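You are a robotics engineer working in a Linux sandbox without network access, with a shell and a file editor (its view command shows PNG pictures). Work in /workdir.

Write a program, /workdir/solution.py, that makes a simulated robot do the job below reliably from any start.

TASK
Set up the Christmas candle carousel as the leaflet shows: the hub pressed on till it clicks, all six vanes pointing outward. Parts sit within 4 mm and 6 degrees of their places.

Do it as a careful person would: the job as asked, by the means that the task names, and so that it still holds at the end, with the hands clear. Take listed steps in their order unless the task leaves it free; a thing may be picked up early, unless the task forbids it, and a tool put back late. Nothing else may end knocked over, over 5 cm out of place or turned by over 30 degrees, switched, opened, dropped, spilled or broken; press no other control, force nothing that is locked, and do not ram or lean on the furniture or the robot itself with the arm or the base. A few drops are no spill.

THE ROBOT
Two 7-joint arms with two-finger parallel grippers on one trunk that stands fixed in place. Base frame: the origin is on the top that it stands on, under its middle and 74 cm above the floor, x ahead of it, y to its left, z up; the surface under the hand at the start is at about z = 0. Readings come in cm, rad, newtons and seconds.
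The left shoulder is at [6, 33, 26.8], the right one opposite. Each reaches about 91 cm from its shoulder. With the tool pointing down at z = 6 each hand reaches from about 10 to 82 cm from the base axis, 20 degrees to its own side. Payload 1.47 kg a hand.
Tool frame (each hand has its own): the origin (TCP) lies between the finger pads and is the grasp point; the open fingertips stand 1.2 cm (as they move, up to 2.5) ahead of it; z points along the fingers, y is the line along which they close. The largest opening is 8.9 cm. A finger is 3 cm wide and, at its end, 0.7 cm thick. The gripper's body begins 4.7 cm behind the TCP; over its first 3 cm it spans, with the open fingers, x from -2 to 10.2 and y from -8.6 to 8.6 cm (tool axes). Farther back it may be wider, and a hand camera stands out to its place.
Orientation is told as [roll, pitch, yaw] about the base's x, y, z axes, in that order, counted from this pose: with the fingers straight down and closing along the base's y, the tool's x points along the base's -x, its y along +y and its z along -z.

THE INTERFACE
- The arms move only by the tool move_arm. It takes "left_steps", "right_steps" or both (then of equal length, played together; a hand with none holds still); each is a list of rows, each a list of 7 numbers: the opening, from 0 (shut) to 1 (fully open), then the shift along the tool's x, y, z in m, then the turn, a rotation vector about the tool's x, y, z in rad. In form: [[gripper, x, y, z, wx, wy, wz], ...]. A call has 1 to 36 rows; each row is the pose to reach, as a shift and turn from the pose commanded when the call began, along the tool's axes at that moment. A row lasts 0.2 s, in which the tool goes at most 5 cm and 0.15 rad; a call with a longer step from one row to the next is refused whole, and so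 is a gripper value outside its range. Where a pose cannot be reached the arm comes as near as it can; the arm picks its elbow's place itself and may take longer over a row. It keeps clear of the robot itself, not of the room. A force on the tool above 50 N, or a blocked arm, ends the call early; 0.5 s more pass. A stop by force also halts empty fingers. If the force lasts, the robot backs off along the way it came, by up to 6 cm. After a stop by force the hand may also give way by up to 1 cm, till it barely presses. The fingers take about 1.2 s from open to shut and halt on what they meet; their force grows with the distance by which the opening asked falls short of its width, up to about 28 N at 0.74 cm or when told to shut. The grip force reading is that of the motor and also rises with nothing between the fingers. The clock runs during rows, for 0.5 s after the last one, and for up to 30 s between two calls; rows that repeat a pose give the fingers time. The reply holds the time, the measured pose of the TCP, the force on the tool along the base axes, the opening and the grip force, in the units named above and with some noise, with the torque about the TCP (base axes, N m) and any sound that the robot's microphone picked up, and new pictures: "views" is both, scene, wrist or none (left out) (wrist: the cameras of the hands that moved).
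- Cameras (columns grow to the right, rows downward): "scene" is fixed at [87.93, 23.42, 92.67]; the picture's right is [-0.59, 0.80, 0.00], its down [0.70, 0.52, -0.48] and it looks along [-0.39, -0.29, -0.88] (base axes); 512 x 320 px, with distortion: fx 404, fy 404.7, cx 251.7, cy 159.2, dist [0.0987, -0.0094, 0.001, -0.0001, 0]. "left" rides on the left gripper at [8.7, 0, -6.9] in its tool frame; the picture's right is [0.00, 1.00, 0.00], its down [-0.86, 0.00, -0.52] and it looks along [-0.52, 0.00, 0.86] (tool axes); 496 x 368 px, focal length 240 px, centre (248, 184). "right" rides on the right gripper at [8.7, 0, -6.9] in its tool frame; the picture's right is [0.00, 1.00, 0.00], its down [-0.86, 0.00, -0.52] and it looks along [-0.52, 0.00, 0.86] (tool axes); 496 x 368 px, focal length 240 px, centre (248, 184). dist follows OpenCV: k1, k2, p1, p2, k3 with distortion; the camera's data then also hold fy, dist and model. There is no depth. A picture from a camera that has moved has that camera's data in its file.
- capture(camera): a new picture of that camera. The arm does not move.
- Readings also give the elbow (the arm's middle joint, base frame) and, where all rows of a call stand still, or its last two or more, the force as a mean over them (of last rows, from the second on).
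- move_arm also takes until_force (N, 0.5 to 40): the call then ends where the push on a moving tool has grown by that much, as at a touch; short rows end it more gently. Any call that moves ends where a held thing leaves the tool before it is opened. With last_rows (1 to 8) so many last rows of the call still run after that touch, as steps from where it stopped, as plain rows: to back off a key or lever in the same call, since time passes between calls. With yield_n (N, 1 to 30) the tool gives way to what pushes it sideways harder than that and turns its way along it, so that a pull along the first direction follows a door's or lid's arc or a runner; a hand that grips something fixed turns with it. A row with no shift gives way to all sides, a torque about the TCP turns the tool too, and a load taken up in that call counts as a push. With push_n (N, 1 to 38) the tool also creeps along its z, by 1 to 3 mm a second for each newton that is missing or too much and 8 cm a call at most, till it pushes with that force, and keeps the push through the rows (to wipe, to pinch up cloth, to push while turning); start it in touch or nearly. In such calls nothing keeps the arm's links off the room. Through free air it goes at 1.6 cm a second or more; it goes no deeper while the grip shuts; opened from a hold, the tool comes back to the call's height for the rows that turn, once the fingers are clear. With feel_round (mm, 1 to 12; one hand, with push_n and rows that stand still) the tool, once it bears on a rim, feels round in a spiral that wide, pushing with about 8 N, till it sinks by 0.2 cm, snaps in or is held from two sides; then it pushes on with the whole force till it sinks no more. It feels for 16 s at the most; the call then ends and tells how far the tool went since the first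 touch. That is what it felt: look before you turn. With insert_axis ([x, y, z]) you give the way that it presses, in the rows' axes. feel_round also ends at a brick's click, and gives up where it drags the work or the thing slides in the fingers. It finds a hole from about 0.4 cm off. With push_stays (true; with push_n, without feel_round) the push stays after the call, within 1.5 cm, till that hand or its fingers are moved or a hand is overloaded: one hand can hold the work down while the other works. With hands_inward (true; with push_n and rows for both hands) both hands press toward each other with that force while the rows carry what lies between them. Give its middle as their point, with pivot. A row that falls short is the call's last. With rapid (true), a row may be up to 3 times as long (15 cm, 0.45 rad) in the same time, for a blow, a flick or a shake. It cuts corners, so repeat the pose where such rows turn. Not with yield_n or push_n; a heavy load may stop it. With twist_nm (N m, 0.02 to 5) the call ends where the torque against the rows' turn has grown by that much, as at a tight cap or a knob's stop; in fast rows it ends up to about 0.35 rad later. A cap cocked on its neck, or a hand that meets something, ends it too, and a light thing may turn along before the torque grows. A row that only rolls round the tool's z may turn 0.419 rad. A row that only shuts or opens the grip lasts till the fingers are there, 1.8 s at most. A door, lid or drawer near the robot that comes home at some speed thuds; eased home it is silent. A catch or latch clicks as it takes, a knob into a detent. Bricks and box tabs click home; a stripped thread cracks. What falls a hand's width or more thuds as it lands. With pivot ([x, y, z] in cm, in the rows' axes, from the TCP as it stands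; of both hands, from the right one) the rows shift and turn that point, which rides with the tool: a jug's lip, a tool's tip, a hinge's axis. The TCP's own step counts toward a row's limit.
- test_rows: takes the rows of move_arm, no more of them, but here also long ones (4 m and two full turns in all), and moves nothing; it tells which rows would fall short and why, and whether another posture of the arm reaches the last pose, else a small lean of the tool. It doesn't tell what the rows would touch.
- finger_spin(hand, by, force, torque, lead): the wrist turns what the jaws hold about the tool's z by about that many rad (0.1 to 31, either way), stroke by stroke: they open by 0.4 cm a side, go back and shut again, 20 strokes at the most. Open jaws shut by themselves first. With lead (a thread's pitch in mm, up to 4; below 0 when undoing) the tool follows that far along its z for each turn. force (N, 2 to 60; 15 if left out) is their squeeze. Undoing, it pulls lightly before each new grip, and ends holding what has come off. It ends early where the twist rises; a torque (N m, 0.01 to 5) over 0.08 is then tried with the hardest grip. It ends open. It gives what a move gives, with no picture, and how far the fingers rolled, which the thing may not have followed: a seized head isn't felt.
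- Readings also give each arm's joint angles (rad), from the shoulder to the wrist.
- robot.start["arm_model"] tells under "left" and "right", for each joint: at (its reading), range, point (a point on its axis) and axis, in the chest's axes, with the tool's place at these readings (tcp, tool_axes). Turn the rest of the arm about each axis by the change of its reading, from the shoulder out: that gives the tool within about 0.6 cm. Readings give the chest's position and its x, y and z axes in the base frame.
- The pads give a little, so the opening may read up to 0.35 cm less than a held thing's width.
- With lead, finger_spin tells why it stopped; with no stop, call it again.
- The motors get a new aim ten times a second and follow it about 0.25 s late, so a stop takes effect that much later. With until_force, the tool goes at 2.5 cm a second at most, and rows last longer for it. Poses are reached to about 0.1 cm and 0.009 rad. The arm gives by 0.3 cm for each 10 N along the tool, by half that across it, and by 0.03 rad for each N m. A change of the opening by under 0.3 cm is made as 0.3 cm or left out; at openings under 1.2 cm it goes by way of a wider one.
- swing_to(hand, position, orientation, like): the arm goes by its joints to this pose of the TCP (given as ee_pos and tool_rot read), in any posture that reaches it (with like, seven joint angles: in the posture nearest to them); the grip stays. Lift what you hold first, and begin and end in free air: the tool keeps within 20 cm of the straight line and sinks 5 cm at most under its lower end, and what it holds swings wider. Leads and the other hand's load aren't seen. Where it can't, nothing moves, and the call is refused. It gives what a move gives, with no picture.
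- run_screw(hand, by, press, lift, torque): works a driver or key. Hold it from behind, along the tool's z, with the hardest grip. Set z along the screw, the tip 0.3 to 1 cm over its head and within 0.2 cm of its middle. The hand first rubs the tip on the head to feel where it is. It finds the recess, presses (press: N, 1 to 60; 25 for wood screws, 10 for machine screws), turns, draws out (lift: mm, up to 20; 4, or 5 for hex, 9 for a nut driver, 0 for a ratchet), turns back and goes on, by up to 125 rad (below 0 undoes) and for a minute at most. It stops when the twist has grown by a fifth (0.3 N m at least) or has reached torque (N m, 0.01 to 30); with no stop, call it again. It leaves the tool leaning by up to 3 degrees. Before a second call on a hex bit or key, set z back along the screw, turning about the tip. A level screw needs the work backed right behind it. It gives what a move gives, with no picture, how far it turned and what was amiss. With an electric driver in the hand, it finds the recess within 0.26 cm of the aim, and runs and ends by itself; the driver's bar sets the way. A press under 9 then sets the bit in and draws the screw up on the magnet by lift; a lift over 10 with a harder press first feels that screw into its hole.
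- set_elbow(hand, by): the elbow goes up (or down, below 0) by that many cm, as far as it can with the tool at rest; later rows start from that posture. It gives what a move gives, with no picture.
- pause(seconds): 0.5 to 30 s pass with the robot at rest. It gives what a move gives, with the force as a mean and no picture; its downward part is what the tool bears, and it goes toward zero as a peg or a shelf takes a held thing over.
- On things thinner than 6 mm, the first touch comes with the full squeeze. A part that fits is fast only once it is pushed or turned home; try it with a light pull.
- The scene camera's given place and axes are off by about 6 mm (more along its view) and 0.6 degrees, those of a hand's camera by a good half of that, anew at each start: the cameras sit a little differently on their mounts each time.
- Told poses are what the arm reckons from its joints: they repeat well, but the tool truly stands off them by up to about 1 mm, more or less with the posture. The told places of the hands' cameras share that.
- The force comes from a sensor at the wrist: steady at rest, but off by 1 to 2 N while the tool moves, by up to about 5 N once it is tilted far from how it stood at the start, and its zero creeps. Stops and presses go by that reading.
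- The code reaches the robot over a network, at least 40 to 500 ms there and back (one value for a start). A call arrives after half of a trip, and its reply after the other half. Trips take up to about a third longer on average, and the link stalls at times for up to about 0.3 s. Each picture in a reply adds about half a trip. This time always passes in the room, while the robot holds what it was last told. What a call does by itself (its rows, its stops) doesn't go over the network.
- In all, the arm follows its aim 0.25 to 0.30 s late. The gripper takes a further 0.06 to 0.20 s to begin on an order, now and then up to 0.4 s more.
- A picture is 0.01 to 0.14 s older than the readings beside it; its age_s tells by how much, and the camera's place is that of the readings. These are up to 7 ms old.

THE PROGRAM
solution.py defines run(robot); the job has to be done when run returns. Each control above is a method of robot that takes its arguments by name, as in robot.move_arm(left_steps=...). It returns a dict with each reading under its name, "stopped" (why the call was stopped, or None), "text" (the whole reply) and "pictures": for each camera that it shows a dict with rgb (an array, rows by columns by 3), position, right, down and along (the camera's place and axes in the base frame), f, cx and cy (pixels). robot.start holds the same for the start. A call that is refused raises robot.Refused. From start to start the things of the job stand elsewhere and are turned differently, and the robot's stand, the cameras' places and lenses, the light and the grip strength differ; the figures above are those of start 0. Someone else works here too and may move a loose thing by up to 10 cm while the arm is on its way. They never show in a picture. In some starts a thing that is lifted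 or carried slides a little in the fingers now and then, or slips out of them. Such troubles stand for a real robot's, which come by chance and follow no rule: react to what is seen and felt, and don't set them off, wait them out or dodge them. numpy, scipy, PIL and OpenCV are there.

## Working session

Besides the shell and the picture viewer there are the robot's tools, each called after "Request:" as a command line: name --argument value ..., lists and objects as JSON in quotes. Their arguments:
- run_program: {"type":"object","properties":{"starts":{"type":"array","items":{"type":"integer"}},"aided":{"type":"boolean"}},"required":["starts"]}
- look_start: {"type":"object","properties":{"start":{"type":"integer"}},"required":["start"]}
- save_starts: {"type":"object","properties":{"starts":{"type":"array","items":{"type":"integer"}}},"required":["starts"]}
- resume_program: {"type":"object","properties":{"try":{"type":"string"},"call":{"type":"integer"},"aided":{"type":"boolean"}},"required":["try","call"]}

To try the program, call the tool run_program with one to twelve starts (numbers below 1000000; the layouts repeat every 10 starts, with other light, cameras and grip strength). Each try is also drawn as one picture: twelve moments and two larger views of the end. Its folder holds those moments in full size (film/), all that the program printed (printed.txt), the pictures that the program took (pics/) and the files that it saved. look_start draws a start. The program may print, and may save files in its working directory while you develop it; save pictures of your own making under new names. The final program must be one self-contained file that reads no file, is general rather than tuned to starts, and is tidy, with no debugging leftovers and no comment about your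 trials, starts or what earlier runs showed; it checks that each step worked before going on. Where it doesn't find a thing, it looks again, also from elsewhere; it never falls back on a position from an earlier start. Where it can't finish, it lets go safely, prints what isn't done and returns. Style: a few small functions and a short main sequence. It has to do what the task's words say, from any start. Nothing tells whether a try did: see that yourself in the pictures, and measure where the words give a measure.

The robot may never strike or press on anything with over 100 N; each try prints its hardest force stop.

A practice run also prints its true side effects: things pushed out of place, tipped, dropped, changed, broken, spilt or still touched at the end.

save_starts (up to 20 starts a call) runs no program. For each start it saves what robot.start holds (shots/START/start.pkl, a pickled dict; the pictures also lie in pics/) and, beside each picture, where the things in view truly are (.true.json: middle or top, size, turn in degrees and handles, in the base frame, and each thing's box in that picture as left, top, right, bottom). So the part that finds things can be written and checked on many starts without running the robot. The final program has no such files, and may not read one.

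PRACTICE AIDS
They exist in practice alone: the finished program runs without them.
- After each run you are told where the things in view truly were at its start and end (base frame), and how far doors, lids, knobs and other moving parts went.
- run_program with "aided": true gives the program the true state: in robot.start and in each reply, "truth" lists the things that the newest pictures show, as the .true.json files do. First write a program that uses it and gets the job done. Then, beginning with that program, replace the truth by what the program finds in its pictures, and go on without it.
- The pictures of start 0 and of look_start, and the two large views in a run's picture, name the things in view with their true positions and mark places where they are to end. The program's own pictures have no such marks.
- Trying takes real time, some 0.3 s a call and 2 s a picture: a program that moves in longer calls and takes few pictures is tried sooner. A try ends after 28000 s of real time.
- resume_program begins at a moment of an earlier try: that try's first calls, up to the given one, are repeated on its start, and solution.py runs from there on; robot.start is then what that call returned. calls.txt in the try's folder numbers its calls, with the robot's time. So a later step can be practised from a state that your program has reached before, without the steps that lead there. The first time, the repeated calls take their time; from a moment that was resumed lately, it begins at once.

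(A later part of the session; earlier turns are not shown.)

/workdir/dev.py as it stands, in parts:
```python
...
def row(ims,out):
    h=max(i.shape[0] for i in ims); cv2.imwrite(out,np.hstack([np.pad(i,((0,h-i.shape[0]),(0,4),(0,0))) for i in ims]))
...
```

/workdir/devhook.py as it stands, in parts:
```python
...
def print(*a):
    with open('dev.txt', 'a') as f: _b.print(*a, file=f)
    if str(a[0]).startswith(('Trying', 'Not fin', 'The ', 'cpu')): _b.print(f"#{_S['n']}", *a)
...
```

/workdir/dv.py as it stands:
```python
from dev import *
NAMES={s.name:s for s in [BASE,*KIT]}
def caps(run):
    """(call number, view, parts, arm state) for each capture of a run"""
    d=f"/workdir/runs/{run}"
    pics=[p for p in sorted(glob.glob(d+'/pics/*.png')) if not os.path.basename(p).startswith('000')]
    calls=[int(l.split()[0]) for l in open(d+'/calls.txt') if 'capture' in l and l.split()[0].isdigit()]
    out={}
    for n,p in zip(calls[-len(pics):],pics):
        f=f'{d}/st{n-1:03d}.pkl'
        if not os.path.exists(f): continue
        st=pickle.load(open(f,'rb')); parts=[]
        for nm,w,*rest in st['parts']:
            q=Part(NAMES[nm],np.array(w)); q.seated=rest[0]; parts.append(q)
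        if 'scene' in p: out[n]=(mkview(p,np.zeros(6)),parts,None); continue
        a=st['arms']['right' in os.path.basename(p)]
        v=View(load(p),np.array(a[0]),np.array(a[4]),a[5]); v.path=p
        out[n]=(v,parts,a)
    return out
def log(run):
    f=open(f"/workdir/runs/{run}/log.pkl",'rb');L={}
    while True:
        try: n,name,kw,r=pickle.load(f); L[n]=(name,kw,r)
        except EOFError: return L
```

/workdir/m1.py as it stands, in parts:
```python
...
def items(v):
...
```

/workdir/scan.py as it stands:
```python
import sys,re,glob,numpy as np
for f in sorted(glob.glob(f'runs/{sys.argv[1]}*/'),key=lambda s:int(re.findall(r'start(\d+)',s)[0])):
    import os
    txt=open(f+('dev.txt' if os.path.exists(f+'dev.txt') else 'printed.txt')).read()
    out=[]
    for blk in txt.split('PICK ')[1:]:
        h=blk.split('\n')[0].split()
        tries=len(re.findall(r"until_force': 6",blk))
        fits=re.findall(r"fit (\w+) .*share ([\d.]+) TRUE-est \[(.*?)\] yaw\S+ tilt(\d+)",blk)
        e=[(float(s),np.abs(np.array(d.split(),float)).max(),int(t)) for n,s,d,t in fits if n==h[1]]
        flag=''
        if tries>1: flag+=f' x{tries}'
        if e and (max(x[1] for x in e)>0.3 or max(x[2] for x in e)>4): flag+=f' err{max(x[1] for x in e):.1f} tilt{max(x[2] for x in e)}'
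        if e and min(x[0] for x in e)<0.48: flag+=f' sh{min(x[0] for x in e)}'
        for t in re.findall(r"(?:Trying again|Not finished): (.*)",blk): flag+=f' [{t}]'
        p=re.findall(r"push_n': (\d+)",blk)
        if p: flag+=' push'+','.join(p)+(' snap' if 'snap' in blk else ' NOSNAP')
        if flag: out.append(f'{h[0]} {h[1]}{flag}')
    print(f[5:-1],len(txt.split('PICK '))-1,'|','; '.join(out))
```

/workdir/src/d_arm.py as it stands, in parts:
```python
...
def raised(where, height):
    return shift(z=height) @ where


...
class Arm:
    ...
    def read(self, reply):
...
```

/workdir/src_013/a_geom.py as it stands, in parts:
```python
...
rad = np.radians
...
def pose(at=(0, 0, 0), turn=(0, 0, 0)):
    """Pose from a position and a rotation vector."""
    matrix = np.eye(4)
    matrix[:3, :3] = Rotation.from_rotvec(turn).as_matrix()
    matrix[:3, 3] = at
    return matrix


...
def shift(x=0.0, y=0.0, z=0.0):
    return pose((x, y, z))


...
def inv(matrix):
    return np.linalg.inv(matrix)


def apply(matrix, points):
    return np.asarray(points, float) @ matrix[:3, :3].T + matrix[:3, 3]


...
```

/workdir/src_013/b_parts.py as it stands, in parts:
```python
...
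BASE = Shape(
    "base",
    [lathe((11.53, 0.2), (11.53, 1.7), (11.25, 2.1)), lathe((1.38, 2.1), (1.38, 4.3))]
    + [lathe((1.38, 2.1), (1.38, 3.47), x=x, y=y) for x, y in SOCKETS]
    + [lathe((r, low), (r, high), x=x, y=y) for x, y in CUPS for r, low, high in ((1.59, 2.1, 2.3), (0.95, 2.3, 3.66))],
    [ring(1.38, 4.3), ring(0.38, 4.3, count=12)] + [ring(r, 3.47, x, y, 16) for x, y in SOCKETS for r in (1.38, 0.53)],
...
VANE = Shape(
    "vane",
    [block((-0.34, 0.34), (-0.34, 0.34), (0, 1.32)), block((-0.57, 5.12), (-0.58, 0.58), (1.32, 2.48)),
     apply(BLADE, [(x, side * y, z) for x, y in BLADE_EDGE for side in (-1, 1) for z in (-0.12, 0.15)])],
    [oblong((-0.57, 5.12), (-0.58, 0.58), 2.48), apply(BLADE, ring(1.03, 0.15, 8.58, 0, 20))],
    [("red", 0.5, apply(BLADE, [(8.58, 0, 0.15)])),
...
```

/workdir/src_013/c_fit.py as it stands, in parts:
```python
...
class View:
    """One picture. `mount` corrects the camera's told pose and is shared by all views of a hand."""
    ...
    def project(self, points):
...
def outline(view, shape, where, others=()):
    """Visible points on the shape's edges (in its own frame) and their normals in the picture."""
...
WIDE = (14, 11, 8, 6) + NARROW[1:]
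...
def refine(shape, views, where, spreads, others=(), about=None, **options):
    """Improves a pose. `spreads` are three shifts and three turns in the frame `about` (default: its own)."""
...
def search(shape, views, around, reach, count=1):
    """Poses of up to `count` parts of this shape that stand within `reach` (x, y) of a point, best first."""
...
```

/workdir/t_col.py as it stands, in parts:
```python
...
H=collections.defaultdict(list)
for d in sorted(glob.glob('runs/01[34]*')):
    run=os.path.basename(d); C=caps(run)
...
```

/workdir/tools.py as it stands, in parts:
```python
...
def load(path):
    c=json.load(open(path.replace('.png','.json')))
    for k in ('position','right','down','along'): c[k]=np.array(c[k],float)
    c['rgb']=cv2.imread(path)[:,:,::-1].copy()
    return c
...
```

```bash
cd /workdir && sed -i "s/tries=len(re.findall(r\"until_force': 6\",blk))/tries=len(re.findall(r'hold #',blk))/" scan.py && python3 scan.py 014 | cut -c1-420; f(){ awk "/PICK #$2 /{p=1;print;next} /PICK/{p=0} p" runs/014_start$1/dev.txt | grep -v "until_force': 8" | sed 's/el\[.*j7 [-0-9.]*//; s/stopped in row//' | cut -c1-210; echo; }; f 15 201; f 15 277; f 16 201; f 24 153
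```

```text
014_start15 17 | #181 hub push15 snap; #201 vane err0.3 tilt5 sh0.34; #245 vane sh0.44; #277 vane x7 err0.4 tilt3 sh0.32
014_start16 17 | #167 candle sh0.46; #181 hub push15 snap; #201 vane x2 err0.5 tilt7 sh0.3
014_start17 17 | #182 hub push15,25 snap
014_start18 17 | #43 tree x2; #187 hub push15,25 snap
014_start19 17 | #183 hub push15 snap; #218 vane x3; #289 vane err0.4 tilt3
014_start20 7 | #43 tree x4 err0.3 tilt1; #123 beam [stopped in row 4 (left hand): the held thing left the tool; the commanded pose is now the measured one]; #137 beam [stopped in row 27 (right hand): the arm was blocked (upper arm on something outside); the commanded pose is now the measured one] [stopped in row 3 (right hand): the arm was blocked (upper arm on something outside); the commanded pose is now the measu
014_start21 17 | #181 hub push15,25 snap
014_start22 17 | #182 hub push15,25 snap
014_start23 17 | #181 hub push15 snap; #260 vane x2
014_start24 17 | #153 candle x4; #199 hub push15 snap
014_start25 0 | 
014_start26 11 | #106 beam [the fingers met something beside the beam]; #114 beam [the fingers met something beside the beam]; #122 beam err11.9 tilt0 sh0.29 [the beam has moved]; #128 beam [the fingers met something beside the beam]; #136 beam err0.9 tilt0 [the fingers met something beside the beam]; #144 beam err12.8 tilt0 sh0.28 [the beam has moved] [a beam could not be fitted. Still to be fitted: 1 x beam, 4 x ca
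PICK #201 vane right [ 48.35 -30.     2.3 ] yaw-90.4 tilt[0. 0.]
  #204 fit vane [ 48.31 -30.04   2.3 ] yaw-90.3 tilt[0. 0.] moved[ 0.04 -0.04  0.  ] [0.  0.  0.2] share 0.78 TRUE-est [0.01 0.07 0.  ] yaw-90.0 tilt0
   #205 t531 r {'until_force': 6} [48.33, -31.5, 10.36] F[0.4, 0.0, -0.1] g2.95  
   #206 t533 r {'until_force': 6} [48.33, -31.57, 6.46] F[0.3, -0.4, 0.1] g2.95  
  #211 fit hub [ 46.76 -13.5   19.1 ] yaw89.4 tilt[0.4 0.1] moved[ 0.06  0.17 -0.04] [ 0.5 -0.9 -0.4] share 0.74
  #211 fit vane [ 40.42 -13.58  24.14] yaw89.9 tilt[-2.  1.] moved[-0.05 -0.01 -0.04] [-1.9  0.2 -0. ] share 0.34 TRUE-est [ 0.03 -0.08 -0.35] yaw90.0 tilt5
  hold #211 [-0.07 -0.12  0.1 ] [-1.9 -0.2  0. ] TRUE-est [ 0.03 -0.08 -0.35] yaw90.0 tilt5
   #213 t553 r {'until_force': 6} [47.02, -9.32, 23.91] F[0.3, 0.2, 0.9] g1.21   26 (right hand): touch
  release #213 at [ 46.86 -10.88  19.71] yaw89.7 tilt[ 0.3 -0. ]
  #216 fit vane [ 46.82 -10.85  19.7 ] yaw89.6 tilt[-0.1  0.9] moved[ 0.03  0.04 -0.02] [-0.4  1.  -0.1] share 0.72 TRUE-est [ 0.04 -0.1  -0.12] yaw90.0 tilt4
  inplace True vane off[ 0.04 -0.03 -0.08] [-0.5  0.8  0.2]

PICK #277 vane right [ 58.23 -43.02   2.3 ] yaw-89.7 tilt[0. 0.]
  #280 fit vane [ 58.18 -43.06   2.3 ] yaw-89.9 tilt[0. 0.] moved[ 0.03 -0.04  0.  ] [ 0.   0.  -0.2] share 0.69 TRUE-est [0.11 0.09 0.  ] yaw-90.0 tilt0
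   #281 t693 r {'until_force': 6} [58.23, -44.52, 10.41] F[0.4, 0.0, -0.1] g2.81  
   #282 t695 r {'until_force': 6} [58.21, -44.55, 6.39] F[0.4, -0.2, -0.7] g2.81  
  #287 fit hub [ 46.74 -13.48  19.06] yaw89.2 tilt[-1.2 -0.2] moved[-0.05  0.03  0.01] [-0.1 -0.  -0.8] share 0.71
  #287 fit vane [ 48.98 -14.76  24.13] yaw-29.7 tilt[-1.2 -0.1] moved[ 0.03 -0.02  0.03] [ 0. -0.  0.] share 0.37 TRUE-est [-0.1   0.1  -0.32] yaw-30.0 tilt3
  hold #287 [-0.07 -0.02 -0.03] [-0. -0. -0.] TRUE-est [-0.1   0.1  -0.32] yaw-30.0 tilt3
   #289 t710 r {'until_force': 6} [50.17, -15.59, 25.12] F[0.2, 0.2, 0.5] g1.21   11 (right hand): touch
  #293 fit hub [ 46.73 -13.48  19.05] yaw90.2 tilt[-1.2 -0.4] moved[-0.    0.01 -0.01] [-0.  -0.2  1. ] share 0.70
  #293 fit vane [ 48.9  -14.8   24.15] yaw-30.9 tilt[-1.2 -0.2] moved[ 0.01 -0.02  0.01] [0.1 0.  0. ] share 0.36 TRUE-est [-0.07  0.13 -0.34] yaw-31.0 tilt3
  hold #293 [-0.08 -0.04 -0.04] [-0.1 -0.  -0. ] TRUE-est [-0.07  0.13 -0.34] yaw-31.0 tilt3
   #295 t718 r {'until_force': 6} [50.21, -15.49, 25.11] F[0.0, 0.3, 0.4] g1.21   11 (right hand): touch
  #299 fit hub [ 46.72 -13.49  19.04] yaw90.4 tilt[-1.2 -0.4] moved[-0.01  0.01 -0.01] [ 0.  -0.   0.2] share 0.71
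  #299 fit vane [ 48.91 -14.76  24.13] yaw-30.2 tilt[-1.1 -0.5] moved[0.   0.01 0.  ] [-0.1  0.   0. ] share 0.38 TRUE-est [-0.01  0.06 -0.39] yaw-30.0 tilt3
  hold #299 [-0.09 -0.02 -0.04] [ 0.1 -0.  -0. ] TRUE-est [-0.01  0.06 -0.39] yaw-30.0 tilt3
   #301 t727 r {'until_force': 6} [50.26, -15.58, 25.11] F[-0.2, 0.3, 0.4] g1.21   11 (right hand): touch
  #305 fit hub [ 46.76 -13.46  19.05] yaw89.6 tilt[-1.3 -0.5] moved[ 0.03 -0.03  0.01] [-0.1 -0.1 -0.8] share 0.71
  #305 fit vane [ 48.95 -14.77  24.1 ] yaw-29.6 tilt[-1.2 -0.7] moved[0.01 0.01 0.01] [0.1 0.  0. ] share 0.43 TRUE-est [-0.08  0.12 -0.36] yaw-30.0 tilt3
  hold #305 [-0.1  -0.02 -0.05] [-0.1  0.  -0. ] TRUE-est [-0.08  0.12 -0.36] yaw-30.0 tilt3
   #307 t735 r {'until_force': 6} [50.06, -15.47, 25.12] F[0.3, 0.0, 0.3] g1.21   12 (right hand): touch
  #311 fit hub [ 46.75 -13.48  19.06] yaw90.0 tilt[-1.5 -0.3] moved[-0.02  0.    0.02] [-0.2  0.2  0.4] share 0.73
  #311 fit vane [ 49.01 -14.82  24.09] yaw-30.6 tilt[-1.6 -0.3] moved[0.   0.01 0.01] [0.1 0.  0. ] share 0.40 TRUE-est [-0.08  0.13 -0.4 ] yaw-31.0 tilt2
  hold #311 [-0.1  -0.02 -0.06] [-0.2  0.  -0. ] TRUE-est [-0.08  0.13 -0.4 ] yaw-31.0 tilt2
   #313 t744 r {'until_force': 6} [50.18, -15.37, 25.13] F[0.6, -0.1, 0.5] g1.21   13 (right hand): touch
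  #317 fit hub [ 46.75 -13.47  19.05] yaw90.2 tilt[-1.3 -0.4] moved[ 0.    0.   -0.01] [ 0.2 -0.1  0.1] share 0.72
  #317 fit vane [ 48.96 -14.76  24.14] yaw-30.1 tilt[-1.2 -0.3] moved[-0.01 -0.02 -0.  ] [-0.  0.  0.] share 0.36 TRUE-est [-0.06  0.14 -0.43] yaw-30.0 tilt3
  hold #317 [-0.1  -0.04 -0.06] [-0.2  0.  -0. ] TRUE-est [-0.06  0.14 -0.43] yaw-30.0 tilt3
   #319 t752 r {'until_force': 6} [50.14, -15.52, 25.14] F[0.5, -0.1, 0.6] g1.21   11 (right hand): touch
  #323 fit hub [ 46.76 -13.47  19.06] yaw90.3 tilt[-1.4 -0.3] moved[ 0.01 -0.01  0.01] [-0.1  0.1  0.1] share 0.68
  #323 fit vane [ 49.   -14.82  24.13] yaw-29.6 tilt[-1.3 -0.3] moved[-0.01  0.01 -0.  ] [-0.  0.  0.] share 0.32 TRUE-est [-0.12  0.06 -0.42] yaw-30.0 tilt3
  hold #323 [-0.09 -0.03 -0.05] [-0.1  0.1 -0.1] TRUE-est [-0.12  0.06 -0.42] yaw-30.0 tilt3
   #325 t763 r {'until_force': 6} [50.35, -15.54, 23.86] F[0.4, -0.2, 0.4] g1.21   24 (right hand): touch
  release #325 at [ 49.22 -14.84  19.79] yaw-29.6 tilt[-1.6 -0.5]
  #328 fit vane [ 49.12 -14.78  19.64] yaw-29.7 tilt[-0.1 -1.3] moved[-0.12 -0.   -0.15] [-0.1  1.7 -0.2] share 0.66 TRUE-est [ 0.03  0.07 -0.19] yaw-30.0 tilt3
  inplace True vane off[ 0.11  0.03 -0.16] [ 0.2  1.7 -0.1]
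The carousel is set up.
cpu 57.830910543

PICK #201 vane right [ 48.29 -29.99   2.3 ] yaw-90.2 tilt[0. 0.]
  #204 fit vane [ 48.24 -29.95   2.3 ] yaw-90.2 tilt[0. 0.] moved[-0.04 -0.05  0.  ] [ 0.  0. -0.] share 0.72 TRUE-est [ 0.08 -0.02  0.  ] yaw-90.0 tilt0
   #205 t530 r {'until_force': 6} [48.25, -31.45, 10.46] F[0.4, 0.4, -0.6] g2.96  
   #206 t533 r {'until_force': 6} [48.23, -31.47, 6.38] F[0.5, 0.1, -0.8] g2.96  
  #211 fit hub [ 46.73 -13.46  19.05] yaw87.7 tilt[0.5 0.5] moved[ 0.09 -0.02 -0.03] [ 0.4 -0.6 -0.5] share 0.73
  #211 fit vane [ 40.3  -13.23  24.1 ] yaw88.2 tilt[-1.5  1.2] moved[ 0.12 -0.11 -0.04] [-1.6  0.  -0. ] share 0.45 TRUE-est [-0.02 -0.13 -0.2 ] yaw88.0 tilt4
  hold #211 [0.11 0.   0.03] [-1.6 -0.   0. ] TRUE-est [-0.02 -0.13 -0.2 ] yaw88.0 tilt4
   #213 t550 r {'until_force': 6} [46.93, -9.45, 25.07] F[0.5, 0.0, -0.4] g1.2   12 (right hand): touch
  #216 fit hub [ 46.73 -13.42  19.04] yaw87.9 tilt[ 0.3 -0.3] moved[ 0.04  0.   -0.02] [-0.1 -0.8  0.3] share 0.77
  #216 fit vane [ 40.24 -13.25  24.02] yaw87.7 tilt[-0.4  0.5] moved[-0.06 -0.07 -0.05] [-1.4  0.1 -0. ] share 0.30 TRUE-est [-0.14 -0.09 -0.48] yaw88.0 tilt7
  hold #216 [ 0.35 -0.07  0.2 ] [-2.  -5.8 -0.3] TRUE-est [-0.03 -0.14 -0.02] yaw88.0 tilt7
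   #218 t561 r {'until_force': 6} [46.99, -9.72, 24.0] F[0.9, 0.1, -0.3] g1.2   25 (right hand): touch
   #219 t563 r {'until_force': 6} [46.79, -9.72, 24.0] F[0.7, 0.1, -1.0] g1.2  
  release #219 at [ 46.67 -10.82  19.73] yaw89.5 tilt[ 0.5 -0.4]
  #222 fit vane [ 46.67 -10.76  19.69] yaw88.8 tilt[0.  0.8] moved[ 0.06  0.01 -0.04] [-0.5  1.1 -0.7] share 0.68 TRUE-est [ 0.03 -0.19 -0.22] yaw89.0 tilt3
  inplace True vane off[ 0.07  0.08 -0.04] [-0.4  1.1 -0.9]

PICK #153 candle left [45.14 11.97  1.  ] yaw30.0 tilt[0. 0.]
  #155 fit candle [45.19 11.98  1.  ] yaw30.0 tilt[0. 0.] moved[ 0.05 -0.02  0.  ] [0. 0. 0.] share 0.65 TRUE-est [0.11 0.02 0.  ] yaw90.0 tilt0
   #156 t414 l {'until_force': 6} [44.85, 11.83, 11.15] F[-0.1, -0.7, -0.5] g2.95  
   #157 t416 l {'until_force': 6} [44.8, 11.79, 7.17] F[0.0, -0.6, -0.5] g2.95  
  #162 fit base [ 46.8  -13.51   1.  ] yaw0.0 tilt[-0.  0.] moved[ 0.03 -0.01  0.  ] [0.  0.  0.2] share 0.73
  #162 fit candle [40.28 -7.    7.62] yaw-0.2 tilt[0.  0.2] moved[ 0.01 -0.02  0.02] [-0.5 -0.  -0.1] share 0.66 TRUE-est [ 0.12 -0.02 -0.02] yaw60.0 tilt0
  hold #162 [-0.07  0.03 -0.05] [ 0.5 -0.  -0. ] TRUE-est [ 0.12 -0.02 -0.02] yaw60.0 tilt0
   #164 t430 l {'until_force': 6} [39.79, -7.02, 10.5] F[-0.1, -0.3, -0.5] g1.4   12 (left hand): touch
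  #168 fit base [ 46.82 -13.47   1.  ] yaw0.1 tilt[-0.  0.] moved[0.02 0.04 0.  ] [0.  0.  0.1] share 0.76
  #168 fit candle [40.31 -7.07  7.69] yaw0.1 tilt[-0.   0.3] moved[0.01 0.   0.  ] [-0. -0. -0.] share 0.64 TRUE-est [ 0.1  -0.05  0.01] yaw60.0 tilt0
  hold #168 [-0.08  0.03 -0.05] [ 0.5 -0.  -0. ] TRUE-est [ 0.1  -0.05  0.01] yaw60.0 tilt0
   #170 t439 l {'until_force': 6} [39.79, -7.04, 10.49] F[-0.5, -0.5, -0.4] g1.4   12 (left hand): touch
  #174 fit base [ 46.8  -13.48   1.  ] yaw0.1 tilt[-0.  0.] moved[-0.02 -0.01  0.  ] [0.  0.  0.1] share 0.74
  #174 fit candle [40.4  -6.91  7.64] yaw0.2 tilt[-0.1 -0.4] moved[0.01 0.   0.01] [ 0.1 -0.   0. ] share 0.62 TRUE-est [ 0.11 -0.06 -0.04] yaw60.0 tilt1
  hold #174 [-0.09  0.02 -0.05] [ 0.4 -0.1 -0. ] TRUE-est [ 0.11 -0.06 -0.04] yaw60.0 tilt1
   #176 t448 l {'until_force': 6} [39.92, -7.05, 10.64] F[-0.5, -0.6, -0.5] g1.4   11 (left hand): touch
  #180 fit base [ 46.82 -13.5    1.  ] yaw0.1 tilt[-0.  0.] moved[ 0.02 -0.03  0.  ] [-0.  0.  0.] share 0.74
  #180 fit candle [40.27 -7.    7.7 ] yaw-0.2 tilt[ 0. -0.] moved[ 0.01  0.   -0.  ] [ 0.1 -0.   0. ] share 0.61 TRUE-est [ 0.12  0.   -0.1 ] yaw60.0 tilt0
  hold #180 [-0.09  0.01 -0.05] [ 0.2 -0.1 -0. ] TRUE-est [ 0.12  0.   -0.1 ] yaw60.0 tilt0
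   #182 t460 l {'until_force': 6} [39.74, -7.01, 9.17] F[0.0, -0.3, 0.0] g1.4   26 (left hand): touch
  release #182 at [40.21 -7.    3.04] yaw-0.2 tilt[ 0. -0.]
  #185 fit candle [40.23 -6.99  3.05] yaw-0.2 tilt[ 0.1 -0. ] moved[0.01 0.01 0.01] [ 0.   0.1 -0. ] share 0.60 TRUE-est [ 0.06 -0.01 -0.05] yaw60.0 tilt0
  inplace True candle off[-0.08  0.03  0.05] [ 0.   0.2 -0.3]
```

```bash
cd /workdir && python3 - <<'E'
import glob,re,numpy as np,collections
D=collections.defaultdict(list)
for f in sorted(glob.glob('runs/014*/dev.txt')):
    for blk in open(f).read().split('PICK ')[1:]:
        nm=blk.split()[1]
        m=re.search(r"hold #(\d+) \[(.*?)\] \[(.*?)\]",blk)
        if m:
            d=np.array(m[2].split(),float);a=np.array(m[3].split(),float);D[nm].append(np.r_[d,a])
            if np.abs(d).max()>.25 or np.abs(a[:2]).max()>1.5: print(f[5:16],nm,m[0])
for k,v in D.items(): print(k,len(v),np.mean(v,0).round(2),np.std(v,0).round(2))
E
```

```text
014_start15 vane hold #211 [-0.07 -0.12  0.1 ] [-1.9 -0.2  0. ]
014_start16 vane hold #211 [0.11 0.   0.03] [-1.6 -0.   0. ]
turntable 11 [ 0.01  0.01  0.06  0.02 -0.05 -5.13] [0.04 0.04 0.02 0.15 0.15 3.44]
tree 22 [-0.01  0.   -0.01  0.16  0.    0.  ] [0.04 0.04 0.04 0.32 0.   0.  ]
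pillar 22 [-0.01 -0.   -0.02  0.07  0.05  0.  ] [0.03 0.06 0.03 0.27 0.05 0.  ]
beam 9 [-0.02  0.    0.04  0.02 -0.02 -0.02] [0.03 0.04 0.08 0.23 0.15 0.04]
candle 36 [-0.01 -0.01 -0.    0.04  0.    0.  ] [0.03 0.05 0.04 0.25 0.   0.  ]
hub 9 [-0.02  0.02  0.04  0.07  0.2   0.04] [0.04 0.04 0.04 0.16 0.19 0.29]
vane 54 [-0.01 -0.01 -0.   -0.15 -0.02  0.  ] [0.07 0.05 0.04 0.41 0.08 0.  ]
```

```bash
cd /workdir && cat t_hold.py | head -30; cat > t_vane.py <<'E'
from dv import *
import sys
def held(run):
    C=caps(run);L=log(run)
    for n,(v,parts,a) in sorted(C.items()):
        if a is None or a[2] is None: continue
        p=parts[a[2]];T=L[n][2].get('truth');T=T['things'] if isinstance(T,dict) else T
        c=apply(p.pose,(5.13 if p.shape is VANE else 0,0,p.shape.height/2))
        T=[t for t in T or [] if p.shape.name in t['name'] and np.linalg.norm(c-t['centre'])<3]
        yield n,v,parts,p,np.array(a[4]),T[0] if T else None,C
D=[]
for d in sorted(glob.glob('runs/01[34]*')):
    run=os.path.basename(d)
    if len(glob.glob(d+'/st2[1-9]*'))<3: continue
    seen=set()
    for n,v,parts,p,tool,t,C in held(run):
        if p.shape is VANE and t:
            k=parts.index(p);D.append((run,n,k not in seen,v.path,v.mount.copy(),tool,p.pose,[(o.shape.name,o.pose) for o in parts if o is not p and o.shape is not BASE and np.linalg.norm((o.pose-p.pose)[:2,3])<16],t));seen.add(k)
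pickle.dump(D,open('v/vanes.pkl','wb'));print(len(D),D[0][-1])
E
timeout 570 python3 t_vane.py
```

```text
from dv import *
import time
def held(run):
    """captures taken with a load in that hand"""
    L=log(run); out=[]
    for n,(v,parts,a) in caps(run).items():
        if a and a[2] is not None:
            p=parts[a[2]]; T=[t for t in (L[n][2].get('truth') or []) if p.shape.name in t['name']]
            c=apply(p.pose,(5.13 if p.shape is VANE else 0,0,p.shape.height/2))
            t=min(T,key=lambda t:np.linalg.norm(c-t['centre'])) if T else None
            out.append((n,v,parts,p,np.array(a[4]),t))
    return out
if __name__=='__main__':
    ims=[]
    for run,ns in (('013_start4',[178]),('013_start11',[167]),('013_start12',[167]),('013_start3',[167,168,169,170])):
        for n,v,parts,p,tool,t in held(run):
            if n in ns:
                im=np.clip((v.picture['rgb'][:,:,::-1]/255.)**(1/1.4)*255,0,255).astype(np.uint8).copy()
                im=cv2.resize(im,None,fx=2,fy=2,interpolation=cv2.INTER_CUBIC)
                pts,_=outline(v,p.shape,p.pose)
                for u in v.project(apply(p.pose,pts)): cv2.circle(im,(int(u[0]*2+.5),int(u[1]*2+.5)),0,(255,255,0))
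                ims.append(im[200:736,280:712]); print(run,n,t)
    row(ims,'v/a.png')
97 {'name': 'wooden vane', 'centre': [40.4, -8.4, 25.7], 'size': [11.4, 5.9, 3.3], 'yaw': 90.0, 'tilt': 1, 'foot_top_z': [23.9, 27.4]}
```

```bash
cd /workdir && cat > t_vane2.py <<'E'
from dv import *
D=pickle.load(open('v/vanes.pkl','rb'))
def droop(w): return -np.degrees(np.arcsin(w[2,0]))
rows=[]
for run,n,first,path,mount,tool,w,oth,t in D:
    v=View(load(path),mount,tool,1.2);others=[(NAMES[a],b) for a,b in oth]
    pads=tool@shift(z=1.2); out=[]
    w0,s0=refine(VANE,[v],w,(.05,.12,.05,.02,.004,.002),others,about=tool)
    w1,s1=refine(VANE,[v],w,(.05,.12,.05,.02,.05,.002),others,about=pads)
    w2,s2=refine(VANE,[v],w,(.05,.12,.05,.02,.05,.002),others,about=pads,reaches=WIDE[2:])
    F=[refine(VANE,[v],raised(pads@pose(turn=(0,rad(a),0))@inv(pads)@w0,-dz),(.06,.12,.5,.02,.08,.002),others,about=pads,reaches=WIDE[2:]) for dz,a in product((0,.7),(0,-8,8,-17,17))]
    w3,s3=max(F,key=lambda f:f[1])
    l=f"{run[4:]:8s}{n} {'F' if first else ' '} {'in ' if (inv(tool)@w)[0,0]<0 else 'out'} true{t['tilt']}"
    r=[t['tilt']]
    for W,s in((w0,s0),(w1,s1),(w2,s2),(w3,s3)):
        e=t['centre']-apply(W,(5.13,0,VANE.height/2)); f=inv(w0)@W
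        l+=f" | s{s:.2f} dr{droop(W):+.1f} ez{e[2]:+.2f} foot{f[0,3]:+.2f},{f[2,3]:+.2f}"; r+=[s,droop(W),e[2]]
    rows.append(r)
    if t['tilt']>=2 or len(rows)%8==0: print(l,flush=True)
R=np.array(rows);print(R.mean(0),R.std(0),R.min(0))
E
timeout 570 python3 t_vane2.py
```

```text
start10 255 F out true2 | s0.57 dr-0.5 ez-0.01 foot+0.00,+0.00 | s0.56 dr-0.3 ez-0.00 foot-0.01,+0.00 | s0.56 dr-0.3 ez-0.00 foot-0.01,+0.00 | s0.62 dr-0.8 ez-0.07 foot+0.01,+0.02
start10 285 F in  true2 | s0.73 dr+0.2 ez-0.04 foot+0.00,+0.00 | s0.74 dr+0.3 ez-0.04 foot-0.00,+0.01 | s0.75 dr+0.3 ez-0.04 foot-0.00,+0.01 | s0.77 dr+0.6 ez-0.08 foot-0.04,+0.07
start13 219 F out true1 | s0.51 dr+1.0 ez-0.02 foot-0.00,+0.00 | s0.54 dr+1.3 ez-0.00 foot-0.01,+0.01 | s0.54 dr+1.3 ez-0.00 foot-0.01,+0.01 | s0.59 dr+7.5 ez-0.18 foot-0.27,+0.75
start13 242   in  true3 | s0.51 dr+1.0 ez-0.08 foot+0.00,+0.00 | s0.76 dr+2.3 ez-0.02 foot-0.06,+0.06 | s0.76 dr+2.3 ez-0.02 foot-0.06,+0.06 | s0.79 dr+2.1 ez-0.02 foot-0.06,+0.04
start13 248   in  true3 | s0.64 dr+1.5 ez+0.04 foot-0.00,+0.00 | s0.61 dr+1.4 ez+0.04 foot+0.00,-0.01 | s0.61 dr+1.4 ez+0.04 foot+0.00,-0.01 | s0.75 dr+2.4 ez-0.03 foot-0.05,+0.15
start13 263 F out true3 | s0.58 dr-1.2 ez-0.02 foot+0.00,+0.00 | s0.59 dr-0.6 ez+0.01 foot-0.03,+0.02 | s0.59 dr-0.6 ez+0.01 foot-0.03,+0.02 | s0.64 dr-0.5 ez-0.04 foot-0.01,+0.08
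start3  219 F out true2 | s0.58 dr+1.0 ez-0.02 foot+0.00,+0.00 | s0.58 dr+1.2 ez-0.01 foot-0.00,+0.00 | s0.57 dr+1.2 ez-0.01 foot-0.00,+0.01 | s0.64 dr-0.0 ez-0.11 foot+0.02,+0.00
start3  280 F in  true2 | s0.76 dr+0.3 ez-0.07 foot+0.00,+0.00 | s0.76 dr+0.4 ez-0.06 foot-0.00,+0.01 | s0.76 dr+0.4 ez-0.06 foot-0.00,+0.01 | s0.81 dr+0.8 ez-0.11 foot-0.04,+0.09
start7  218 F out true2 | s0.56 dr+1.5 ez-0.01 foot+0.00,+0.00 | s0.54 dr+1.7 ez+0.00 foot-0.01,+0.00 | s0.54 dr+1.7 ez+0.00 foot-0.01,+0.00 | s0.59 dr+6.7 ez-0.17 foot-0.19,+0.63
start7  234 F in  true2 | s0.63 dr-0.2 ez+0.05 foot-0.00,+0.00 | s0.70 dr-0.6 ez+0.04 foot+0.02,-0.03 | s0.70 dr-0.6 ez+0.04 foot+0.01,-0.03 | s0.71 dr-0.6 ez-0.00 foot-0.05,+0.01
start7  250 F out true0 | s0.59 dr+0.1 ez-0.08 foot+0.00,+0.00 | s0.60 dr-0.1 ez-0.09 foot+0.01,-0.00 | s0.60 dr-0.1 ez-0.09 foot+0.01,-0.00 | s0.61 dr-0.3 ez-0.08 foot-0.01,-0.03
start7  266 F in  true2 | s0.61 dr+0.1 ez+0.00 foot+0.00,-0.00 | s0.62 dr-0.6 ez-0.01 foot+0.03,-0.04 | s0.62 dr-0.6 ez-0.01 foot+0.03,-0.04 | s0.67 dr-0.3 ez-0.03 foot+0.03,-0.01
start8  280 F in  true1 | s0.77 dr+0.7 ez-0.07 foot+0.00,+0.00 | s0.75 dr+0.4 ez-0.07 foot+0.01,-0.03 | s0.75 dr+0.4 ez-0.07 foot+0.01,-0.03 | s0.79 dr+0.7 ez-0.10 foot-0.02,+0.02
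start15 211 F out true5 | s0.34 dr+1.0 ez-0.35 foot+0.00,+0.00 | s0.59 dr+4.1 ez-0.14 foot-0.04,+0.08 | s0.59 dr+4.1 ez-0.15 foot-0.04,+0.08 | s0.58 dr+3.9 ez-0.14 foot-0.03,+0.06
start15 271 F in  true3 | s0.61 dr+0.4 ez-0.01 foot+0.00,+0.00 | s0.61 dr+0.5 ez-0.01 foot-0.00,+0.01 | s0.61 dr+0.5 ez-0.01 foot-0.00,+0.01 | s0.63 dr+0.7 ez-0.05 foot-0.04,+0.07
start15 287 F in  true3 | s0.38 dr-1.0 ez-0.32 foot+0.00,-0.00 | s0.36 dr-1.1 ez-0.32 foot+0.00,-0.01 | s0.36 dr-1.1 ez-0.32 foot+0.00,-0.01 | s0.42 dr-0.8 ez-0.35 foot-0.01,+0.05
start15 293   in  true3 | s0.37 dr-0.9 ez-0.34 foot+0.00,+0.00 | s0.36 dr-0.8 ez-0.33 foot-0.01,+0.00 | s0.36 dr-0.8 ez-0.33 foot-0.01,+0.00 | s0.40 dr+8.3 ez+0.49 foot-0.46,+0.02
start15 299   in  true3 | s0.40 dr-0.7 ez-0.39 foot-0.00,+0.00 | s0.39 dr-0.7 ez-0.39 foot+0.00,-0.00 | s0.38 dr-0.7 ez-0.39 foot-0.00,-0.00 | s0.42 dr-0.3 ez+0.18 foot-0.04,-0.53
start15 305   in  true3 | s0.43 dr-0.7 ez-0.36 foot+0.00,+0.00 | s0.42 dr-0.6 ez-0.35 foot-0.00,+0.00 | s0.42 dr-0.6 ez-0.35 foot-0.00,+0.01 | s0.41 dr-0.5 ez-0.37 foot-0.01,+0.02
start15 311   in  true2 | s0.39 dr-1.2 ez-0.40 foot+0.00,+0.00 | s0.40 dr-1.1 ez-0.39 foot-0.01,+0.00 | s0.40 dr-1.1 ez-0.39 foot-0.01,+0.00 | s0.41 dr+8.1 ez+0.44 foot-0.47,+0.02
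start15 317   in  true3 | s0.35 dr-1.0 ez-0.43 foot-0.00,+0.00 | s0.36 dr-0.9 ez-0.43 foot-0.00,+0.00 | s0.39 dr-0.9 ez-0.43 foot-0.00,+0.00 | s0.43 dr+5.4 ez+0.14 foot-0.30,+0.01
start15 323   in  true3 | s0.37 dr-1.0 ez-0.42 foot+0.00,+0.00 | s0.38 dr-0.9 ez-0.41 foot-0.01,+0.01 | s0.38 dr-0.9 ez-0.41 foot-0.01,+0.01 | s0.39 dr+5.5 ez+0.16 foot-0.31,+0.01
start16 211 F out true4 | s0.45 dr+1.1 ez-0.20 foot-0.00,+0.00 | s0.53 dr+3.2 ez-0.06 foot-0.06,+0.05 | s0.54 dr+3.3 ez-0.06 foot-0.06,+0.05 | s0.61 dr+2.8 ez-0.10 foot-0.01,+0.05
start16 216   out true7 | s0.30 dr+0.4 ez-0.48 foot-0.00,+0.00 | s0.61 dr+4.6 ez-0.19 foot-0.04,+0.09 | s0.62 dr+4.7 ez-0.18 foot-0.05,+0.09 | s0.58 dr+6.1 ez-0.02 foot-0.10,+0.06
start16 232 F in  true1 | s0.64 dr-0.6 ez-0.11 foot+0.00,+0.00 | s0.63 dr-1.0 ez-0.11 foot+0.01,-0.03 | s0.63 dr-1.0 ez-0.11 foot+0.01,-0.03 | s0.72 dr+0.1 ez-0.15 foot-0.02,+0.10
start16 291 F in  true2 | s0.69 dr-0.4 ez-0.07 foot+0.00,+0.00 | s0.69 dr-0.5 ez-0.07 foot+0.01,-0.01 | s0.69 dr-0.5 ez-0.07 foot+0.01,-0.01 | s0.70 dr-0.3 ez-0.09 foot-0.01,+0.02
start17 259 F in  true0 | s0.57 dr+0.3 ez-0.04 foot-0.00,+0.00 | s0.53 dr-0.1 ez-0.05 foot+0.02,-0.03 | s0.53 dr-0.1 ez-0.05 foot+0.02,-0.03 | s0.53 dr+0.1 ez-0.06 foot+0.02,-0.00
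start18 277 F in  true3 | s0.73 dr+0.4 ez-0.02 foot+0.00,+0.00 | s0.70 dr+0.1 ez-0.02 foot+0.01,-0.02 | s0.70 dr+0.1 ez-0.02 foot+0.01,-0.02 | s0.75 dr+0.5 ez-0.07 foot-0.02,+0.05
start18 292 F in  true1 | s0.56 dr-0.5 ez-0.05 foot+0.00,+0.00 | s0.58 dr-0.6 ez-0.05 foot+0.00,-0.01 | s0.58 dr-0.6 ez-0.05 foot+0.00,-0.01 | s0.56 dr-0.8 ez-0.04 foot+0.00,-0.03
start19 240   in  true2 | s0.75 dr+1.4 ez+0.05 foot-0.00,+0.00 | s0.76 dr+1.5 ez+0.05 foot-0.00,+0.00 | s0.76 dr+1.5 ez+0.05 foot-0.00,+0.00 | s0.75 dr+1.2 ez+0.06 foot+0.01,-0.03
start19 254 F out true2 | s0.63 dr-0.9 ez-0.03 foot+0.00,+0.00 | s0.63 dr-1.0 ez-0.03 foot+0.00,-0.00 | s0.63 dr-1.0 ez-0.03 foot+0.00,-0.00 | s0.63 dr-1.1 ez-0.03 foot+0.00,-0.01
start19 299 F in  true1 | s0.67 dr-1.3 ez-0.09 foot-0.00,+0.00 | s0.66 dr-1.1 ez-0.09 foot-0.01,+0.01 | s0.66 dr-1.1 ez-0.09 foot-0.01,+0.01 | s0.68 dr-1.1 ez-0.09 foot-0.00,+0.01
start21 271 F in  true2 | s0.73 dr+0.1 ez-0.04 foot+0.00,-0.00 | s0.72 dr-0.0 ez-0.04 foot+0.00,-0.01 | s0.72 dr-0.0 ez-0.04 foot+0.00,-0.01 | s0.77 dr+0.4 ez-0.08 foot-0.04,+0.08
start22 228 F in  true1 | s0.55 dr-0.2 ez-0.11 foot+0.00,+0.00 | s0.52 dr-0.5 ez-0.11 foot+0.00,-0.02 | s0.52 dr-0.5 ez-0.11 foot+0.00,-0.02 | s0.64 dr+0.2 ez-0.12 foot-0.00,+0.05
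start22 287 F in  true3 | s0.52 dr-0.3 ez-0.00 foot+0.00,+0.00 | s0.53 dr+0.0 ez-0.01 foot-0.01,+0.03 | s0.53 dr+0.0 ez-0.01 foot-0.01,+0.03 | s0.54 dr+0.2 ez-0.03 foot-0.04,+0.07
start23 226 F in  true2 | s0.58 dr-0.3 ez-0.12 foot+0.00,+0.00 | s0.57 dr-1.1 ez-0.12 foot+0.00,-0.06 | s0.57 dr-1.0 ez-0.13 foot+0.00,-0.06 | s0.70 dr+0.4 ez-0.16 foot-0.01,+0.10
start23 255 F in  true1 | s0.58 dr+0.5 ez-0.06 foot-0.00,+0.00 | s0.60 dr+0.6 ez-0.06 foot-0.00,+0.00 | s0.59 dr+0.6 ez-0.06 foot-0.00,+0.00 | s0.60 dr+0.7 ez-0.07 foot+0.00,+0.03
start23 270 F in  true3 | s0.68 dr+0.4 ez-0.06 foot+0.00,+0.00 | s0.67 dr+0.5 ez-0.07 foot-0.01,+0.02 | s0.67 dr+0.5 ez-0.07 foot-0.01,+0.02 | s0.69 dr+0.7 ez-0.09 foot-0.03,+0.06
start23 276   in  true2 | s0.66 dr+0.4 ez-0.05 foot-0.00,+0.00 | s0.68 dr+0.4 ez-0.05 foot-0.00,+0.01 | s0.67 dr+0.4 ez-0.05 foot-0.00,+0.01 | s0.68 dr+0.6 ez-0.07 foot-0.02,+0.05
start23 292 F in  true2 | s0.56 dr-0.1 ez-0.07 foot-0.00,+0.00 | s0.58 dr-0.0 ez-0.07 foot-0.00,+0.02 | s0.58 dr-0.0 ez-0.07 foot-0.00,+0.02 | s0.64 dr+0.4 ez-0.11 foot-0.03,+0.08
start24 229 F out true2 | s0.56 dr+0.8 ez-0.06 foot+0.00,+0.00 | s0.57 dr+0.4 ez-0.08 foot+0.01,-0.02 | s0.57 dr+0.4 ez-0.08 foot+0.01,-0.02 | s0.61 dr+0.6 ez-0.09 foot+0.02,+0.01
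start24 288 F in  true1 | s0.69 dr-0.2 ez-0.08 foot-0.00,+0.00 | s0.68 dr-0.5 ez-0.08 foot+0.01,-0.02 | s0.68 dr-0.5 ez-0.08 foot+0.01,-0.02 | s0.71 dr-0.1 ez-0.11 foot-0.02,+0.04
[ 1.526  0.608  0.032 -0.082  0.614  0.117 -0.073  0.612  0.125 -0.073  0.648  0.638 -0.057] [1.046 0.104 0.668 0.106 0.096 1.038 0.095 0.097 1.043 0.095 0.095 1.928 0.106] [ 0.     0.301 -1.256 -0.478  0.36  -1.138 -0.429  0.356 -1.137 -0.426  0.394 -1.341 -0.367]
```

```bash
cd /workdir && cat > t_vane3.py <<'E'
from dv import *
D=pickle.load(open('v/vanes.pkl','rb'))
def droop(w): return -np.degrees(np.arcsin(w[2,0]))
ims=[]
for run,n,first,path,mount,tool,w,oth,t in D:
    if not(run=='014_start15' and n in(287,317) or run=='014_start19' and n==299): continue
    v=View(load(path),mount,tool,1.2);others=[(NAMES[a],b) for a,b in oth]
    pads=tool@shift(z=1.2)
    w0,s0=refine(VANE,[v],w,(.05,.12,.05,.02,.04,.002),others,about=pads)
    F=[refine(VANE,[v],pads@pose(turn=(0,rad(a),0))@inv(pads)@w0,(.06,.12,.5,.02,.08,.002),others,about=pads,reaches=WIDE[2:]) for a in (-12,-8,-4,-2,0,2,4,8,12)]
    print(run,n,t,'\n',[(round(s,2),round(droop(W),1),round(t['centre'][2]-apply(W,(5.13,0,VANE.height/2))[2],2)) for W,s in F])
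    w3=max(F,key=lambda f:f[1])[0]
    im=np.clip((v.picture['rgb'][:,:,::-1]/255.)**(1/1.4)*255,0,255).astype(np.uint8).copy();im=cv2.resize(im,None,fx=2,fy=2,interpolation=cv2.INTER_CUBIC)
    for W,c in((w0,(255,255,0)),(w3,(0,255,0))):
        for u in v.project(apply(W,outline(v,VANE,W,others)[0])): cv2.circle(im,(int(u[0]*2+.5),int(u[1]*2+.5)),1,c,-1)
    ims.append(im[:,250:750])
row(ims,'v/a.png')
E
python3 t_vane3.py | sed 's/np.float64//g'
```

```text
014_start15 287 {'name': 'wooden vane', 'centre': [53.3, -17.2, 25.6], 'size': [11.4, 5.9, 3.3], 'yaw': -30.0, 'tilt': 3, 'foot_top_z': [23.6, 27.5]} 
 [((0.32), (-8.4), (-1.02)), ((0.34), (-8.1), (-0.99)), ((0.27), (-4.5), (-0.68)), ((0.42), (-0.9), (-0.35)), ((0.41), (-0.8), (-0.35)), ((0.5), (2.4), (-0.06)), ((0.5), (2.5), (-0.06)), ((0.37), (5.5), (0.22)), ((0.38), (8.3), (0.49))]
014_start15 317 {'name': 'wooden vane', 'centre': [53.3, -17.2, 25.5], 'size': [11.4, 5.9, 3.3], 'yaw': -30.0, 'tilt': 3, 'foot_top_z': [23.6, 27.5]} 
 [((0.34), (-11.1), (-1.34)), ((0.36), (-8.4), (-1.11)), ((0.31), (-4.5), (-0.75)), ((0.38), (-0.9), (-0.43)), ((0.36), (-0.9), (-0.43)), ((0.53), (2.4), (-0.13)), ((0.53), (2.4), (-0.13)), ((0.43), (5.4), (0.14)), ((0.42), (7.9), (0.39))]
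014_start19 299 {'name': 'wooden vane', 'centre': [58.5, -17.5, 25.8], 'size': [11.4, 5.9, 3.3], 'yaw': -30.0, 'tilt': 1, 'foot_top_z': [24.0, 27.6]} 
 [((0.34), (-13.8), (-1.18)), ((0.31), (-8.1), (-0.7)), ((0.44), (-4.9), (-0.41)), ((0.68), (-1.2), (-0.08)), ((0.67), (-1.1), (-0.09)), ((0.67), (-1.1), (-0.09)), ((0.43), (2.4), (0.22)), ((0.4), (5.5), (0.51)), ((0.39), (8.0), (0.73))]
```

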